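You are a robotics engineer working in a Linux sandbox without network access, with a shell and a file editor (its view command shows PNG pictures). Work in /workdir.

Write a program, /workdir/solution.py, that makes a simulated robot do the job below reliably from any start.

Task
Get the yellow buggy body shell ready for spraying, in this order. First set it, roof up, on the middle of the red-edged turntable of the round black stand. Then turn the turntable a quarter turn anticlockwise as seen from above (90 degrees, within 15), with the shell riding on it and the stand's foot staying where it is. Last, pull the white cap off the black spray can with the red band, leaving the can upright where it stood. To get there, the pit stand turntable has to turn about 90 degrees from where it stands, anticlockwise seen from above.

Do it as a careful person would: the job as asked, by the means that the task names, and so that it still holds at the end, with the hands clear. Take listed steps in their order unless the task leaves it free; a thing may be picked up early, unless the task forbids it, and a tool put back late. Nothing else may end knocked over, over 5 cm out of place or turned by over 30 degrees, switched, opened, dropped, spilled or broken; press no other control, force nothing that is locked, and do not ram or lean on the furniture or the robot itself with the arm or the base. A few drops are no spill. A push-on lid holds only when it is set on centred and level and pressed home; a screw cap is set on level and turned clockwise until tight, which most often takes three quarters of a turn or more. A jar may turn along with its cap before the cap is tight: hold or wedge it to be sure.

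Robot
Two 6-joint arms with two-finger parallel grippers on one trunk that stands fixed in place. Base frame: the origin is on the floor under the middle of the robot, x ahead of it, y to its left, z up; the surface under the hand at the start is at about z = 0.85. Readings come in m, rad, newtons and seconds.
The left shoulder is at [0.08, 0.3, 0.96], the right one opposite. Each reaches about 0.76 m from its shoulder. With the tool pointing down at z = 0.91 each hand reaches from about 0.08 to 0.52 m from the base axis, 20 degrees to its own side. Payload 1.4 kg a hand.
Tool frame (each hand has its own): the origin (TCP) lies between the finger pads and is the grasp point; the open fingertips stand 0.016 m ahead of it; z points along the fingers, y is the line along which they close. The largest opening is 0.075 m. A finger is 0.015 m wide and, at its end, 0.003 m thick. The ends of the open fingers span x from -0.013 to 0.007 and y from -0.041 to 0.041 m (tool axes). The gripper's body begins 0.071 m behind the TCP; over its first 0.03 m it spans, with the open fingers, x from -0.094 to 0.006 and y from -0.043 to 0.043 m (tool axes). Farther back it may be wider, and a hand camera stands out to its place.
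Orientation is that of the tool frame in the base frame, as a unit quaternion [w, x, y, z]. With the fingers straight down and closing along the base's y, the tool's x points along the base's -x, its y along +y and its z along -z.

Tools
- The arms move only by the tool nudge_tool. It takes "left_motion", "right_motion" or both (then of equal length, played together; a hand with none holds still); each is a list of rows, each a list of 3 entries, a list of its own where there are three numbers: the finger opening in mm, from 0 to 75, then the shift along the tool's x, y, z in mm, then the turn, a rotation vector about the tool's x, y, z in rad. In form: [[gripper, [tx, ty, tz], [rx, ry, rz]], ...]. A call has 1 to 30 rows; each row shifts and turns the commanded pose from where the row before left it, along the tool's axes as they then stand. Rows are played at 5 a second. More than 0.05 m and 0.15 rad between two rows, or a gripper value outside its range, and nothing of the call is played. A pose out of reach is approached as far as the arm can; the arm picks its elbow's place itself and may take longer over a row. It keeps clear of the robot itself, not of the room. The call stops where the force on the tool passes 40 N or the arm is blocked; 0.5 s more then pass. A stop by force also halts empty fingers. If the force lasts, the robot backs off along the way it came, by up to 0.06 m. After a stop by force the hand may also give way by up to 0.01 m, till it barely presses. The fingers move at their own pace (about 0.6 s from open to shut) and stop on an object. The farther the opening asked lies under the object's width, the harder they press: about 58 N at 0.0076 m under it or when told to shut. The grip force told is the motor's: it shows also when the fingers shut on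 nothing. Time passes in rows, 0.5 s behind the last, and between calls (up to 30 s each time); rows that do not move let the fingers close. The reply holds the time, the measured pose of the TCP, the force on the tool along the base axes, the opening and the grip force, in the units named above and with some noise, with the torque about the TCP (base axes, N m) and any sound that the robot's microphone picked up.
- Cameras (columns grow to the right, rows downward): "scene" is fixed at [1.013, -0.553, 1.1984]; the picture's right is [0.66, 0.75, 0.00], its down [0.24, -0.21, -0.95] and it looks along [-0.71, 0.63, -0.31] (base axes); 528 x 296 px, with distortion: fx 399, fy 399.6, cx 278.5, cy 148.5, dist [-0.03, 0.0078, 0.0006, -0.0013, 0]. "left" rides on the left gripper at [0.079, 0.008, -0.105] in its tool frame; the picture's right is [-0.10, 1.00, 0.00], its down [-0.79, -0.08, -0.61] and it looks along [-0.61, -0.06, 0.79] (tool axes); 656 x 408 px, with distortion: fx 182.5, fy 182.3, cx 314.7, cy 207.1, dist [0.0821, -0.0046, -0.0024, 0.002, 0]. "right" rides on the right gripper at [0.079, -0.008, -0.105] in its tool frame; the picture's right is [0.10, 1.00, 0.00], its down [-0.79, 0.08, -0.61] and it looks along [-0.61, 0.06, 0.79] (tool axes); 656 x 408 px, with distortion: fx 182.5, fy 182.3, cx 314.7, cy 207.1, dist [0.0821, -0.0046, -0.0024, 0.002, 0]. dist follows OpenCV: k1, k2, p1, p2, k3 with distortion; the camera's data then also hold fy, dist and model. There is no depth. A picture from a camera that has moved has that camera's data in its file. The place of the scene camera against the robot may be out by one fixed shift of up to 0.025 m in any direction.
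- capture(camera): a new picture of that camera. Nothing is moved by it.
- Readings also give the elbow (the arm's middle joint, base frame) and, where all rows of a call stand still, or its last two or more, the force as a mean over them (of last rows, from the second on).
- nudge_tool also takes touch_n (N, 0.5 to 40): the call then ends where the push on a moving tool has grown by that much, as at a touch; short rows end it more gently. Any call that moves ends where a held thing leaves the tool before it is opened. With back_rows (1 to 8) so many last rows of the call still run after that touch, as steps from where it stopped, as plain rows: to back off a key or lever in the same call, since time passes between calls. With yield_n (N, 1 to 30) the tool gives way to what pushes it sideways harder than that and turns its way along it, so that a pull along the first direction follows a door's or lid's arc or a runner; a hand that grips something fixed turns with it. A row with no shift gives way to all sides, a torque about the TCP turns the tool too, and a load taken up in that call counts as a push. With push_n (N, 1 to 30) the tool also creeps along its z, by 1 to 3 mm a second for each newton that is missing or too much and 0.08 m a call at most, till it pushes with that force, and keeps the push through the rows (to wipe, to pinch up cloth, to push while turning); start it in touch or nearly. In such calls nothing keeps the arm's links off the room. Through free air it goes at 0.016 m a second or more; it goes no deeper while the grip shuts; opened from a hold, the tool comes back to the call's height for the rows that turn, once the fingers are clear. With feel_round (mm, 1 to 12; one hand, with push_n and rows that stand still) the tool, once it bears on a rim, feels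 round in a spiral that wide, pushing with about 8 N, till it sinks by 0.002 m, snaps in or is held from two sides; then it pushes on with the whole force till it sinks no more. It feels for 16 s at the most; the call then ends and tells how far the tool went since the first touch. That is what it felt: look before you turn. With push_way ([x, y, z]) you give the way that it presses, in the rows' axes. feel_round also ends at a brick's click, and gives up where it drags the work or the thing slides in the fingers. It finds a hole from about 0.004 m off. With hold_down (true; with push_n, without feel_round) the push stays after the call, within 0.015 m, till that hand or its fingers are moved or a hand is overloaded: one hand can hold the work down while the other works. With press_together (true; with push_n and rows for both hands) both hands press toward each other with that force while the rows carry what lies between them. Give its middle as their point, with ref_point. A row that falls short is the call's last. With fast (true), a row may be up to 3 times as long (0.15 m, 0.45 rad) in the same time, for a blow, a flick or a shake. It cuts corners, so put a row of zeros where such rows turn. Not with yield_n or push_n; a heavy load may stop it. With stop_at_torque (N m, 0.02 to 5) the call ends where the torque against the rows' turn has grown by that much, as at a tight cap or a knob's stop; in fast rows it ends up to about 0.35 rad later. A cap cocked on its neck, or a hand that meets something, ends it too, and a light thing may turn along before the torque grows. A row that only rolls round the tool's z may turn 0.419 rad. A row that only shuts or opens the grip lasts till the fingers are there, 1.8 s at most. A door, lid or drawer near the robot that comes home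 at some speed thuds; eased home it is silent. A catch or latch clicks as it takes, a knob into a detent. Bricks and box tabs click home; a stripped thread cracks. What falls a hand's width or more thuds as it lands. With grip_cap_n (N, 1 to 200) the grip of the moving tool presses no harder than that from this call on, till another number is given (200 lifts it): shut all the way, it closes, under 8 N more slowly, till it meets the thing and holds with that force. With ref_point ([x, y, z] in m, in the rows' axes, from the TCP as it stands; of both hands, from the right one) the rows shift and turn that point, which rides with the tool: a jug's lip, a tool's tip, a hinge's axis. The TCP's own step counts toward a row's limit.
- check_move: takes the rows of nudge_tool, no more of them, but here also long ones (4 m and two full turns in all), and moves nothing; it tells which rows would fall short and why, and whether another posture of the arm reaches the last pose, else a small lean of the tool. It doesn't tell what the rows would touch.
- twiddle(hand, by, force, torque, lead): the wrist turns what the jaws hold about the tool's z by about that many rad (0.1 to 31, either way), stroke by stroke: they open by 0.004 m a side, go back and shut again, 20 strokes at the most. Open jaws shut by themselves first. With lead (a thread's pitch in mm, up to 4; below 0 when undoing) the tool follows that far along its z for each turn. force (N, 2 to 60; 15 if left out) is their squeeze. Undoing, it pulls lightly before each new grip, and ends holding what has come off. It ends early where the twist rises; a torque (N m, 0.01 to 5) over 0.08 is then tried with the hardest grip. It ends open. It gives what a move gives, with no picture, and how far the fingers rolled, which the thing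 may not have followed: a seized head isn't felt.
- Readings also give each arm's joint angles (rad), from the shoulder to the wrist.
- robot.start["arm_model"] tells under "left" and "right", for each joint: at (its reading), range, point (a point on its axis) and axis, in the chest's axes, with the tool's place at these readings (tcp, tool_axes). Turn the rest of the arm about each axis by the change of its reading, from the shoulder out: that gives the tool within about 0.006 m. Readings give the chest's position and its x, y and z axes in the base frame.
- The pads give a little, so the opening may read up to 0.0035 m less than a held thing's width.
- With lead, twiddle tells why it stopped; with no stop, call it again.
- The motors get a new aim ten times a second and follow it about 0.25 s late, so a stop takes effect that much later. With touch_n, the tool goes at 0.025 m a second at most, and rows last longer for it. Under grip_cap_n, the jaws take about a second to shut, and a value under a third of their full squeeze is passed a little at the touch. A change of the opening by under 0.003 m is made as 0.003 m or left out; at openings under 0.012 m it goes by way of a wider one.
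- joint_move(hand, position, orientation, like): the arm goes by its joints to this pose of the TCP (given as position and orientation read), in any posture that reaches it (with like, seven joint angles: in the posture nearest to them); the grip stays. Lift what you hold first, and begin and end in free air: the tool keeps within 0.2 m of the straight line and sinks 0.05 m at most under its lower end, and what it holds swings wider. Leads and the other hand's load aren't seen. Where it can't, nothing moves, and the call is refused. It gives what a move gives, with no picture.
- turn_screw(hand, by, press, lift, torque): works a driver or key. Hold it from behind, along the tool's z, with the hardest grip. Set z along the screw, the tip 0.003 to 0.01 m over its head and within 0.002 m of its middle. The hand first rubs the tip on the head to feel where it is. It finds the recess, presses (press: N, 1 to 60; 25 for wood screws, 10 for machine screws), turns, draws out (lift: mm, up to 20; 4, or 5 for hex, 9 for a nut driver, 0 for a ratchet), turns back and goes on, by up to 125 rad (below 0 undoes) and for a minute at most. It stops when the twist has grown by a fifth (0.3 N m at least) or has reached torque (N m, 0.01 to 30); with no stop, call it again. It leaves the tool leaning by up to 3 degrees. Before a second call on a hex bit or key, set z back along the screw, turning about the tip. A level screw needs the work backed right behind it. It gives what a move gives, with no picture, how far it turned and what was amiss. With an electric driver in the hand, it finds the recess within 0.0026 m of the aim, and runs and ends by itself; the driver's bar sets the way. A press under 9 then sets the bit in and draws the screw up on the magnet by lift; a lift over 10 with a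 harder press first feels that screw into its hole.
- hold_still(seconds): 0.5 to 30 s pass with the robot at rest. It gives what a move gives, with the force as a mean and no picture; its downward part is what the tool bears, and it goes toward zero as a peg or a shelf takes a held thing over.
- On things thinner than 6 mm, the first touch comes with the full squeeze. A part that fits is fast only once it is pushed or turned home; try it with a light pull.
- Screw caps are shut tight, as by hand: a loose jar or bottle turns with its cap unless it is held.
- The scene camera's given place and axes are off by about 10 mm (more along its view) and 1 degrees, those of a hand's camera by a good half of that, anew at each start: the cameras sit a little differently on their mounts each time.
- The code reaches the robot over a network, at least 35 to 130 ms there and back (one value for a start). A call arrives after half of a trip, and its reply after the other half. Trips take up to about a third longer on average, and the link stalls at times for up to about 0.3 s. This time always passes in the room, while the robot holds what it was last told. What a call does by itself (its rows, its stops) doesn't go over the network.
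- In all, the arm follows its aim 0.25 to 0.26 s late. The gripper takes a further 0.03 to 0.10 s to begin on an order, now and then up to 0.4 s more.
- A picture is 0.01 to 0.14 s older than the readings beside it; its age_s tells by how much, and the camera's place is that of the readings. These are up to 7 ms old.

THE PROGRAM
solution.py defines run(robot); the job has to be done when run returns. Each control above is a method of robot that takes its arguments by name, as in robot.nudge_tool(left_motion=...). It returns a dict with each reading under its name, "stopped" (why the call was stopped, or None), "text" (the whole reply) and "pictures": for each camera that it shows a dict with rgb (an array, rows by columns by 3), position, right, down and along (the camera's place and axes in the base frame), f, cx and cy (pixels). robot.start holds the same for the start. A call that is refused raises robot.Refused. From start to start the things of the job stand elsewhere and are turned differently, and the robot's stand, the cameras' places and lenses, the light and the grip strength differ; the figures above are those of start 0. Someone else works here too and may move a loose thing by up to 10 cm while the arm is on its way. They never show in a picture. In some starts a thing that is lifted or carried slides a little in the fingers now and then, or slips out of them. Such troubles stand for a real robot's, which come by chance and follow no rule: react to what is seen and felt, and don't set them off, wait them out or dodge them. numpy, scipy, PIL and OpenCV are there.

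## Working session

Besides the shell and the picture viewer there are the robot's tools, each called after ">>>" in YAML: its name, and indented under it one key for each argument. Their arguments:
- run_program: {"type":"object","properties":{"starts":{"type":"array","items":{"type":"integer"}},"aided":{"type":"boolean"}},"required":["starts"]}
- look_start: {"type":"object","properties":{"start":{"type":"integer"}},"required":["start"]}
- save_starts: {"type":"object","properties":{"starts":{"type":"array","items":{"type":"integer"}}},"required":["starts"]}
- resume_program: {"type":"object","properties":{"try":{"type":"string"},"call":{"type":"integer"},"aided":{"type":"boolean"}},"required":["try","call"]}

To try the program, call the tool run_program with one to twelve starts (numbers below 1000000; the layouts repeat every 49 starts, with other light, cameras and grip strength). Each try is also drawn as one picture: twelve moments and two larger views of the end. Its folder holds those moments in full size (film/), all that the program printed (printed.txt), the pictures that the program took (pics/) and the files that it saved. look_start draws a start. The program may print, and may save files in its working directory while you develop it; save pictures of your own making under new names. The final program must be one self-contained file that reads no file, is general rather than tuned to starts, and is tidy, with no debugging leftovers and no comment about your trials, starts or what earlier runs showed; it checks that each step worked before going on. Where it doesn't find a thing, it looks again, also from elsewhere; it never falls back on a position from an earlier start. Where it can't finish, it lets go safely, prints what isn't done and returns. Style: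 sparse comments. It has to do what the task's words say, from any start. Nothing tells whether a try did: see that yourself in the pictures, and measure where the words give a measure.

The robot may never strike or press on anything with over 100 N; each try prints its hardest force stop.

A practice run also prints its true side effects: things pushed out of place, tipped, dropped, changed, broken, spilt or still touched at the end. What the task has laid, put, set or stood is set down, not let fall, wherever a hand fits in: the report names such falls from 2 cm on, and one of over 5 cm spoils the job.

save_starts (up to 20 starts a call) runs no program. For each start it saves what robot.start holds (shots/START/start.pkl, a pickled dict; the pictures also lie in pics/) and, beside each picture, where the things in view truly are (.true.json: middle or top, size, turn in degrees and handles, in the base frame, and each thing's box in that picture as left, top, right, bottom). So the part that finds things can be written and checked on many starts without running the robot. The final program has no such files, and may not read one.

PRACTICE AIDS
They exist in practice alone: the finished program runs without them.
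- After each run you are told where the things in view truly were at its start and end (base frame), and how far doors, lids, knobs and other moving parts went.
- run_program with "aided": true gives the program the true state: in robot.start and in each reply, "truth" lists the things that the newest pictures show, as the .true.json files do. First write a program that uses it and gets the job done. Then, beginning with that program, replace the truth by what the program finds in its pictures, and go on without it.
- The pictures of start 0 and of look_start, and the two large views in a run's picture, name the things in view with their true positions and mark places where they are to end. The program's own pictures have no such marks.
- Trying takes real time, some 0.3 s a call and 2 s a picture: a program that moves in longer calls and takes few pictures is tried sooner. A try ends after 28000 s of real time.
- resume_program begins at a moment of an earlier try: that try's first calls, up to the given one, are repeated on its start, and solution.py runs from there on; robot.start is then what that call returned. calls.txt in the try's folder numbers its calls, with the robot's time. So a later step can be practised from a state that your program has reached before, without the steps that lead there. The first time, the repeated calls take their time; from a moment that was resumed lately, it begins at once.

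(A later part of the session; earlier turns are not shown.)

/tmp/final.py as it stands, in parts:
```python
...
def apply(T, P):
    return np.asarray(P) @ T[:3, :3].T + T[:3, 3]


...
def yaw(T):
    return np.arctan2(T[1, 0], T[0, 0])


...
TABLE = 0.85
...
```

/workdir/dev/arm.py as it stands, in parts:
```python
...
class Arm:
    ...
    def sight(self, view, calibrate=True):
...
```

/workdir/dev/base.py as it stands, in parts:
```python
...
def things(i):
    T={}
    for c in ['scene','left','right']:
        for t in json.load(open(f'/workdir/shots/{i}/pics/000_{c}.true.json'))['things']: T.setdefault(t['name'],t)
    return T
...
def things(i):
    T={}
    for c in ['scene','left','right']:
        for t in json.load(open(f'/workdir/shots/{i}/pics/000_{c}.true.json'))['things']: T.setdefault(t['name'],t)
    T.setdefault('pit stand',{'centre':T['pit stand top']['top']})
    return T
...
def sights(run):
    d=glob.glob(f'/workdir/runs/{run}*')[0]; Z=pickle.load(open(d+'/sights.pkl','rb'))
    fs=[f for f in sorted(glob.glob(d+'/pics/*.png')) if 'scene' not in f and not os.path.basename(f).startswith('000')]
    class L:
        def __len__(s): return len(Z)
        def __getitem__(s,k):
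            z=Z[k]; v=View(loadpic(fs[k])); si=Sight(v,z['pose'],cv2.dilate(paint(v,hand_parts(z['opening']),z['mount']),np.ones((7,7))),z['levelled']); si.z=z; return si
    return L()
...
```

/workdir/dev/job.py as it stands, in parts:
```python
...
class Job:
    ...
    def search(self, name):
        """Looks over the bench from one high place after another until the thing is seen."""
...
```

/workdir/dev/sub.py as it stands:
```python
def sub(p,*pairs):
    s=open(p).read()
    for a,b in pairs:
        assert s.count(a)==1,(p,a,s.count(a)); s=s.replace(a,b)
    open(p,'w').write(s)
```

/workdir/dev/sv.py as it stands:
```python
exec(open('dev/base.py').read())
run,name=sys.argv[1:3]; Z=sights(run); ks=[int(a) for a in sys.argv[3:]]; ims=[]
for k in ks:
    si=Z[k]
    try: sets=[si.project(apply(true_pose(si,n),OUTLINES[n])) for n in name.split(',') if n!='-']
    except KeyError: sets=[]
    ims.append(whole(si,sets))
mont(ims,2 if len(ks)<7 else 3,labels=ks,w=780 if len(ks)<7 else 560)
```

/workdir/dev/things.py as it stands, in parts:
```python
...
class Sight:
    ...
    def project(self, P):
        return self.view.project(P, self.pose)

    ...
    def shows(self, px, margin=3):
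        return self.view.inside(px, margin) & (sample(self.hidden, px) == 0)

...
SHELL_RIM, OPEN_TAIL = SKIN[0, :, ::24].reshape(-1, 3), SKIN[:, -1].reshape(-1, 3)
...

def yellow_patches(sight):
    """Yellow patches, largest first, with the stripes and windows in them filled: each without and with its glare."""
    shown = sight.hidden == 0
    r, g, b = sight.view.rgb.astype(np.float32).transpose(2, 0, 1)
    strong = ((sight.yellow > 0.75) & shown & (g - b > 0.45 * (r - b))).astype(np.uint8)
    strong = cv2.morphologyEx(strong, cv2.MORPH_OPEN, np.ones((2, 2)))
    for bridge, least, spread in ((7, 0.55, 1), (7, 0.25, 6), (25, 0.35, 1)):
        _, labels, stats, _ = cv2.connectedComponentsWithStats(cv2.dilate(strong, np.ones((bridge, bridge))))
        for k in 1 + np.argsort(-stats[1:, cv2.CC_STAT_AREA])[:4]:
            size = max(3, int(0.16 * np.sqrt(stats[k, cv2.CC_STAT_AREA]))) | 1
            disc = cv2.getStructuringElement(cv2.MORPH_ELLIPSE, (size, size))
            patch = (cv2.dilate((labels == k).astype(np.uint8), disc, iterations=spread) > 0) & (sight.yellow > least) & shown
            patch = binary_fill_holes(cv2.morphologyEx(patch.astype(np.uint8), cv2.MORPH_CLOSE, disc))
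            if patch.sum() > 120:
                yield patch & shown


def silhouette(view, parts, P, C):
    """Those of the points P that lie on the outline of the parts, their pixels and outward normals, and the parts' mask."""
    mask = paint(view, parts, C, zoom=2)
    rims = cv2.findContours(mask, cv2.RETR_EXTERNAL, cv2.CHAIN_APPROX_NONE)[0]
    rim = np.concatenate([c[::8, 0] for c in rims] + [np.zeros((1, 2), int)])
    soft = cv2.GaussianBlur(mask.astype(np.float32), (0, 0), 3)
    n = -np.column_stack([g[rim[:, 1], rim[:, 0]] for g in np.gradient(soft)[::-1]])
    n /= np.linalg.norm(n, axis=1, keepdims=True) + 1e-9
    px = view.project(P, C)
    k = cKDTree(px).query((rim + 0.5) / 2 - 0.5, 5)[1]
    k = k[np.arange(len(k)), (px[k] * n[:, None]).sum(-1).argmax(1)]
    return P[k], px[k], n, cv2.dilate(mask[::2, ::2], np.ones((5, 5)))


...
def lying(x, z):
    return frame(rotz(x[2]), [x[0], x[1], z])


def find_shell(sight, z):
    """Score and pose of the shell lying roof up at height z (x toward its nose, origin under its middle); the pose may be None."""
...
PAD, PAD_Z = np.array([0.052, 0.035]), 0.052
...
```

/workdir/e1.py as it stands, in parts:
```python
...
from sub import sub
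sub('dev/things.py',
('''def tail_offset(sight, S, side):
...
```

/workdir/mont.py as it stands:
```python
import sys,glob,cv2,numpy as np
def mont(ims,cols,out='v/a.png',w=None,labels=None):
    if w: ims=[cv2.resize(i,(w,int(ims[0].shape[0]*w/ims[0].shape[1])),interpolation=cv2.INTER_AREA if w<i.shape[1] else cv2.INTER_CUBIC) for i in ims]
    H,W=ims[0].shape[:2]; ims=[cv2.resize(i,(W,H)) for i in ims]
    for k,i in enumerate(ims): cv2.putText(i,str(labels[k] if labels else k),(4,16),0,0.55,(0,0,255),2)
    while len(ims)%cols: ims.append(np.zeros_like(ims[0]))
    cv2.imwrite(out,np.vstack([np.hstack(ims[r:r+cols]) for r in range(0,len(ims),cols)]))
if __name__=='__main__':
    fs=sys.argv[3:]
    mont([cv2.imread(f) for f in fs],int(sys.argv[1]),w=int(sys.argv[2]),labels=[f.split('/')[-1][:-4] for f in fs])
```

```bash
cd /workdir; python3 - <<'EOF'
import sys; sys.path.insert(0,'dev')
from sub import sub
sub('dev/things.py',('''    """Yellow patches, largest first, with the stripes and windows in them filled: each without and with its glare."""
''','''    """Yellow patches with the stripes and windows in them filled: without and with their glare, and cut off from any wood they touch."""
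'''),('''    strong = ((sight.yellow > 0.75) & shown & (g - b > 0.45 * (r - b))).astype(np.uint8)
    strong = cv2.morphologyEx(strong, cv2.MORPH_OPEN, np.ones((2, 2)))
    for bridge, least, spread in ((7, 0.55, 1), (7, 0.25, 6), (25, 0.35, 1)):
''','''    for hue, bridge, least, spread in ((0.45, 7, 0.55, 1), (0.45, 7, 0.25, 6), (0.45, 25, 0.35, 1), (0.58, 25, 0.15, 1)):
        strong = ((sight.yellow > 0.75) & shown & (g - b > hue * (r - b))).astype(np.uint8)
        strong = cv2.morphologyEx(strong, cv2.MORPH_OPEN, np.ones((2, 2)))
'''))
EOF
cat > dev/w5.py <<'EOF'
exec(open('/workdir/dev/base.py').read())
ims=[];labs=[]
for d in sorted(glob.glob('runs/0[67]*')):
    if not os.path.exists(d+'/log.txt'): continue
    log=open(d+'/log.txt').read()
    for m in re.finditer(r'#(\d+) look [^#]*?spot shell MISS',log):
        s=sights(os.path.basename(d))[int(m[1])]
        nxt=re.search(r'spot shell \[(.*?)\] ([-\d.]+)',log[m.end():])
        t=time.time(); sc,S=find_shell(s,TABLE)
        x=np.array(nxt[1].split(),float) if nxt else np.zeros(3)
        vis=s.shows(s.project(apply(lying([*x[:2],np.radians(float(nxt[2]))],x[2]),SHELL_RIM))).mean() if nxt else -1
        print(d[5:],m[1],round(sc,2),None if S is None else (S[:2,3].round(3),np.degrees(yaw(S)).round()),'| next',x.round(3),nxt and nxt[2],'vis',round(vis,2),f'{time.time()-t:.1f}s')
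EOF
OMP_NUM_THREADS=1 python3 dev/w5.py
```

```text
060_start2019 13 1.2 None | next [ 0.569 -0.068  0.883] -17.4 vis 1.0 7.3s
060_start2019 14 1.2 None | next [ 0.569 -0.068  0.883] -17.4 vis 1.0 3.6s
067_start2021 1 1.42 (array([ 0.493, -0.168]), np.float64(170.0)) | next [ 0.498 -0.171  0.85 ] 170.0 vis 1.0 2.4s
067_start2021 2 1.41 (array([ 0.492, -0.168]), np.float64(170.0)) | next [ 0.498 -0.171  0.85 ] 170.0 vis 1.0 2.1s
067_start2021 3 1.56 (array([ 0.496, -0.172]), np.float64(170.0)) | next [ 0.498 -0.171  0.85 ] 170.0 vis 1.0 4.3s
067_start2021 4 1.2 None | next [ 0.498 -0.171  0.85 ] 170.0 vis 1.0 2.2s
067_start2024 14 1.2 None | next [ 0.498 -0.131  0.85 ] 69.0 vis 0.8 3.2s
067_start2024 22 1.24 (array([ 0.532, -0.04 ]), np.float64(-142.0)) | next [ 0.496 -0.034  0.887] -127.0 vis 1.0 4.5s
067_start2027 10 1.2 None | next [0.629 0.115 0.902] 48.9 vis 0.76 9.5s
072_start2048 1 1.2 None | next [ 0.415 -0.354  0.85 ] 111.2 vis 0.49 5.0s
072_start2048 2 1.2 None | next [ 0.415 -0.354  0.85 ] 111.2 vis 0.43 4.9s
072_start2052 1 1.64 (array([ 0.539, -0.295]), np.float64(-148.0)) | next [ 0.548 -0.315  0.85 ] -147.4 vis 1.0 2.8s
072_start2052 2 1.68 (array([ 0.539, -0.296]), np.float64(-148.0)) | next [ 0.548 -0.315  0.85 ] -147.4 vis 1.0 2.9s
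076_start2075 25 1.2 None | next [ 0.551 -0.184  0.869] 69.0 vis 0.95 3.4s
076_start2097 1 1.2 None | next [ 0.414 -0.353  0.85 ] 111.2 vis 0.42 5.0s
076_start2097 2 1.2 None | next [ 0.414 -0.353  0.85 ] 111.2 vis 0.4 5.0s
079_start3001 1 1.4 (array([ 0.493, -0.168]), np.float64(170.0)) | next [ 0.499 -0.172  0.85 ] 169.8 vis 1.0 2.4s
079_start3001 2 1.39 (array([ 0.493, -0.167]), np.float64(170.0)) | next [ 0.499 -0.172  0.85 ] 169.8 vis 1.0 2.2s
079_start3001 3 1.56 (array([ 0.495, -0.171]), np.float64(169.0)) | next [ 0.499 -0.172  0.85 ] 169.8 vis 1.0 4.0s
079_start3001 4 1.2 None | next [ 0.499 -0.172  0.85 ] 169.8 vis 1.0 2.4s
```

```bash
cd /workdir; cat > dev/w6.py <<'EOF'
exec(open('/workdir/dev/base.py').read())
src=open('dev/things.py').read(); a=src.index('def yellow_patches'); b=src.index('def silhouette')
exec(src[a:b].replace('((0.45, 7, 0.55, 1), (0.45, 7, 0.25, 6), (0.45, 25, 0.35, 1), (0.58, 25, 0.15, 1))','((0.58, 25, 0.15, 1),)'))
ds=[d for d in sorted(glob.glob('runs/0[67]*')) if os.path.exists(d+'/log.txt') and d[5:8] in ('060','067','071','072','076','079')]
for d in ds[int(sys.argv[1])::2]:
    log=open(d+'/log.txt').read()
    for m in re.finditer(r'#(\d+) look [^#]*?leaning ([\d.]+) ([\d.]+)[^#]*?spot shell (MISS|\[(.*?)\] ([-\d.]+))',log):
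        s=sights(os.path.basename(d))[int(m[1])]
        lean,flat=float(m[2]),float(m[3]); out=[]
        for z in (TABLE,TABLE+PAD_Z):
            sc,S=find_shell(s,z)
            if S is not None and sc+0.1>flat and sc+0.15>lean: out.append((z,round(float(sc),2),S[:2,3].round(3).tolist(),round(float(np.degrees(yaw(S))))))
        print(d[5:],m[1],'lean',lean,'flat',flat,m[4],'NEW' if out else '',*out,flush=True)
EOF
export OMP_NUM_THREADS=1; python3 dev/w6.py 0 > /tmp/w6a.txt & python3 dev/w6.py 1 > /tmp/w6b.txt; wait; cat /tmp/w6a.txt /tmp/w6b.txt | wc -l; cat /tmp/w6a.txt /tmp/w6b.txt | sort | grep NEW | cut -c1-190
```

```text
89
067_start2021 1 lean 1.2 flat 0.0 MISS NEW (0.85, 1.42, [0.493, -0.168], 170)
067_start2021 2 lean 1.2 flat 0.0 MISS NEW (0.85, 1.41, [0.492, -0.168], 170)
067_start2021 3 lean 1.2 flat 0.0 MISS NEW (0.85, 1.56, [0.496, -0.172], 170)
067_start2024 15 lean 1.2 flat 1.43 [ 0.4985 -0.1312  0.85  ] 69.0 NEW (0.85, 1.44, [0.499, -0.131], 71)
067_start2027 9 lean 1.29 flat 1.44 [0.6248 0.1114 0.902 ] 49.4 NEW (0.902, 1.45, [0.624, 0.112], 50)
067_start2032 22 lean 1.52 flat 1.52 [ 0.5791 -0.1005  0.902 ] 146.6 NEW (0.902, 1.5, [0.564, -0.091], 144)
071_start2044 17 lean 1.4 flat 1.4 [ 0.6288 -0.0428  0.902 ] 48.4 NEW (0.902, 1.35, [0.629, -0.042], 50)
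072_start2048 27 lean 1.38 flat 1.48 [ 0.5195 -0.0554  0.902 ] 142.4 NEW (0.902, 1.41, [0.514, -0.048], 132)
072_start2052 1 lean 1.2 flat 0.0 MISS NEW (0.85, 1.64, [0.539, -0.295], -148)
072_start2052 2 lean 1.2 flat 0.0 MISS NEW (0.85, 1.68, [0.539, -0.296], -148)
072_start2056 15 lean 1.5 flat 1.54 [ 0.5801 -0.1039  0.902 ] 90.6 NEW (0.902, 1.48, [0.58, -0.104], 90)
076_start2103 12 lean 1.35 flat 1.48 [ 0.6305 -0.0681  0.902 ] 140.5 NEW (0.902, 1.43, [0.63, -0.068], 141)
076_start2103 13 lean 1.37 flat 1.48 [ 0.6199 -0.0605  0.902 ] 137.5 NEW (0.902, 1.4, [0.62, -0.061], 137)
076_start2105 15 lean 1.37 flat 1.54 [ 0.5693 -0.1072  0.902 ] 139.5 NEW (0.902, 1.45, [0.569, -0.107], 139)
079_start3001 1 lean 1.2 flat 0.0 MISS NEW (0.85, 1.4, [0.493, -0.168], 170)
079_start3001 2 lean 1.2 flat 0.0 MISS NEW (0.85, 1.39, [0.493, -0.167], 170)
079_start3001 3 lean 1.2 flat 0.0 MISS NEW (0.85, 1.56, [0.495, -0.171], 169)
079_start3001 5 lean 1.2 flat 1.49 [ 0.4986 -0.172   0.85  ] 169.8 NEW (0.85, 1.63, [0.498, -0.172], 170)
079_start3017 23 lean 1.37 flat 1.4 [ 0.5721 -0.0436  0.902 ] 45.4 NEW (0.902, 1.4, [0.572, -0.043], 47)
```

```bash
cd /workdir; for d in runs/06[07]_* runs/07[1269]_*; do [ -f $d/log.txt ] || continue; awk -v d=${d#runs/} '/the shell is not set/{exit} /look/{n++} /spot stand MISS/{s++} /spot can MISS/{c++} /spot shell MISS/{h++} END{if(n>2)print d,"looks",n,"stand",s+0,"can",c+0,"shell",h+0}' $d/log.txt; done | sort -k3 -n -r | head -20; echo; cat runs/06[07]_*/log.txt runs/07[1269]_*/log.txt | grep TROUBLE | sed 's/in row [0-9]* //' | cut -c1-110 | sort | uniq -c | sort -rn
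```

```text
079_start3001 looks 6 stand 0 can 1 shell 4
067_start2021 looks 6 stand 0 can 1 shell 4
072_start2050 looks 5 stand 0 can 4 shell 0
076_start2103 looks 4 stand 2 can 0 shell 0
076_start2097 looks 4 stand 0 can 0 shell 2
072_start2052 looks 4 stand 0 can 0 shell 2
072_start2048 looks 4 stand 0 can 0 shell 2

     38 TROUBLE a move was stopped: stopped (right hand): the held thing left the tool; the commanded pose is now the 
     11 TROUBLE the stand could not be measured
     10 TROUBLE the shell could not be set on the middle of the turntable
     10 TROUBLE the right arm finds no free way
      2 TROUBLE the shell slides in the fingers
      2 TROUBLE the shell is no longer where it was seen
      2 TROUBLE the right hand does not get to its place
      1 TROUBLE the shell came off the turntable
      1 TROUBLE the can is no longer where it was seen
```

```bash
cd /workdir; grep -c "TROUBLE the stand could not be measured\|TROUBLE the shell could not\|no free way" runs/06[07]_*/log.txt runs/07[1269]_*/log.txt | grep -v ':0'; sed '/the shell is not set/q' runs/072_start2050/log.txt | sed 's/ miss .*//' ; python3 dev/sv.py 072_start2050 - 0 1 2 3
```

```text
runs/060_start2019/log.txt:10
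runs/067_start2029/log.txt:10
runs/067_start2030/log.txt:9
runs/076_start2103/log.txt:1
runs/079_start3017/log.txt:1
===== the bench is not surveyed 0.0
#0 look left lev True area 0.029 True
  spot can MISS
#1 look right lev True area 0.046 True
  spot can MISS
  spot stand [ 0.6171 -0.0948  0.85  ] 0.0 
  spot shell [ 0.631  -0.3095  0.85  ] 121.3 
#2 look left lev True area 0.029 True
  spot can MISS
#3 look right lev True area 0.045 True
  spot can MISS
#4 look left lev False area 0.009 True
  spot can [0.5861 0.0443 0.8498] -0.0 
===== the shell is not set on the turntable 32.3
```

View /workdir/v/a.png

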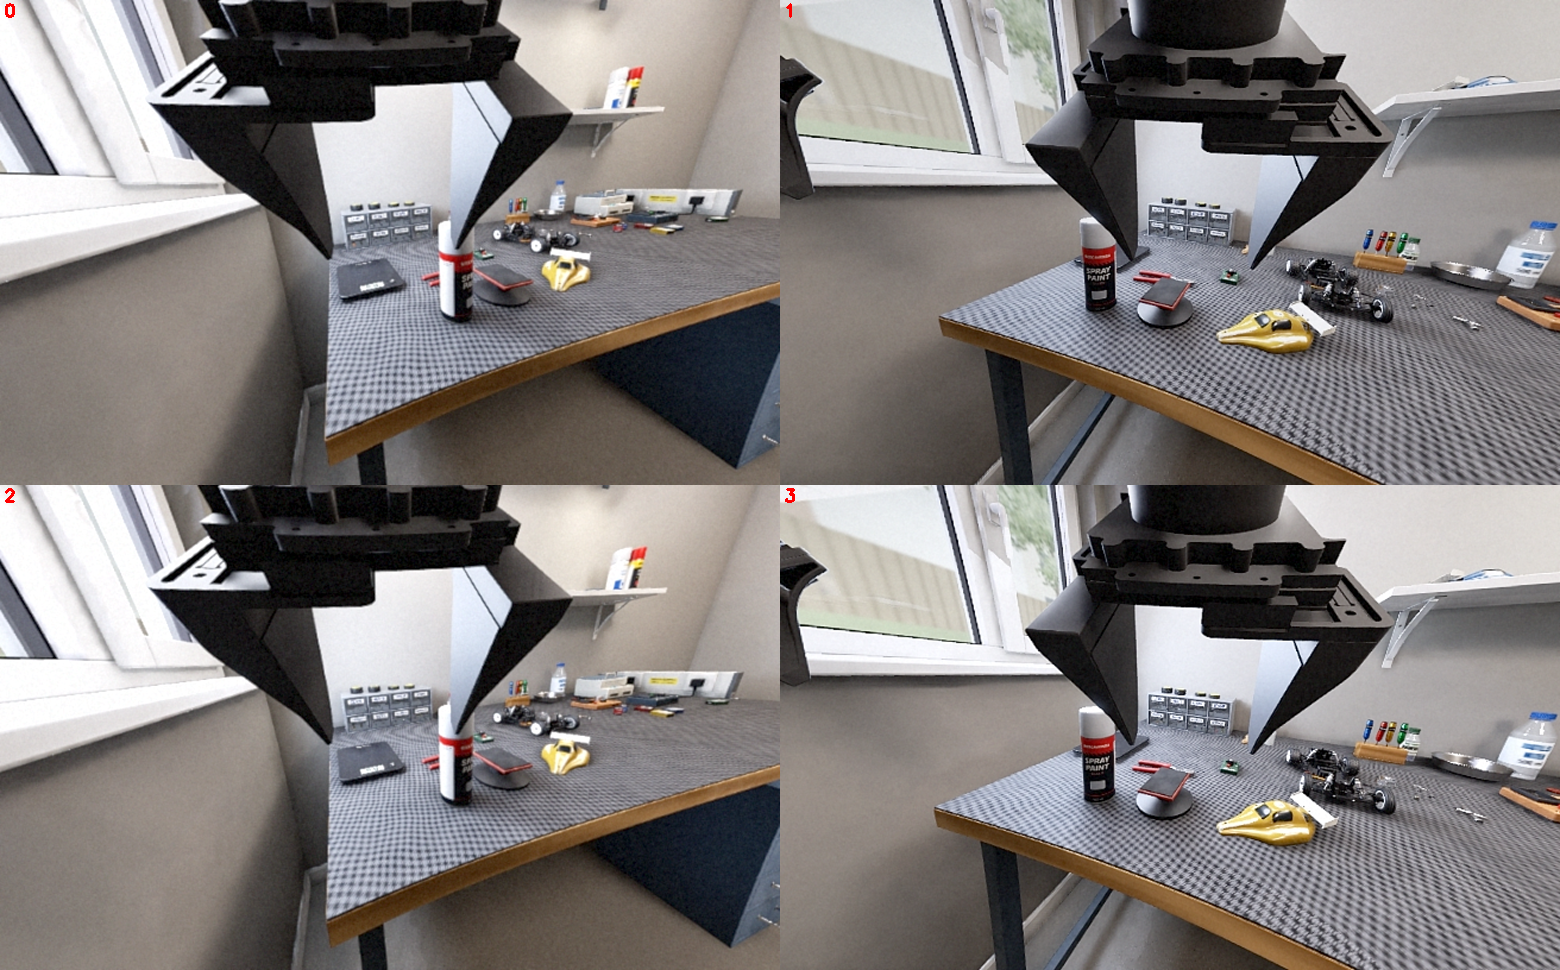

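```bash
cd /workdir; python3 mkfinal.py && cp solution.py final_v3.py && diff final_v2.py final_v3.py
```

```text
unused {'span'} in features
unused globals []
unused methods []
unused attrs []
lines 2268 longest 147 debug words []
521c521
<     """Yellow patches, largest first, with the stripes and windows in them filled: each without and with its glare."""
---
>     """Yellow patches with the stripes and windows in them filled: without and with their glare, and cut off from any wood they touch."""
524,526c524,526
<     strong = ((sight.yellow > 0.75) & shown & (g - b > 0.45 * (r - b))).astype(np.uint8)
<     strong = cv2.morphologyEx(strong, cv2.MORPH_OPEN, np.ones((2, 2)))
<     for bridge, least, spread in ((7, 0.55, 1), (7, 0.25, 6), (25, 0.35, 1)):
---
>     for hue, bridge, least, spread in ((0.45, 7, 0.55, 1), (0.45, 7, 0.25, 6), (0.45, 25, 0.35, 1), (0.58, 25, 0.15, 1)):
>         strong = ((sight.yellow > 0.75) & shown & (g - b > hue * (r - b))).astype(np.uint8)
>         strong = cv2.morphologyEx(strong, cv2.MORPH_OPEN, np.ones((2, 2)))
1568a1569
> WELL_SET, STILL_SET = 0.0048, 0.011  # how far the shell may lie from its place, when set down and later on
1809c1810
<     def set_shell(self):
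---
>     def set_shell(self, within=WELL_SET):
1816c1817
<             if self.is_set(0.0048 + 0.0006 * k + 0.0006 * bench.doubt):
---
>             if self.is_set(within + 0.0006 * (k + bench.doubt)):
1967,1968c1968,1969
<             if not self.is_set(0.011):
<                 self.set_shell()
---
>             if not self.is_set(STILL_SET):
>                 self.set_shell(WELL_SET if self.next_turn() else STILL_SET)
2205c2206
<         if not self.is_set(0.012) or abs(self.turned() - QUARTER) > np.radians(13):
---
>         if not self.is_set(STILL_SET + 0.001) or abs(self.turned() - QUARTER) > np.radians(13):
```

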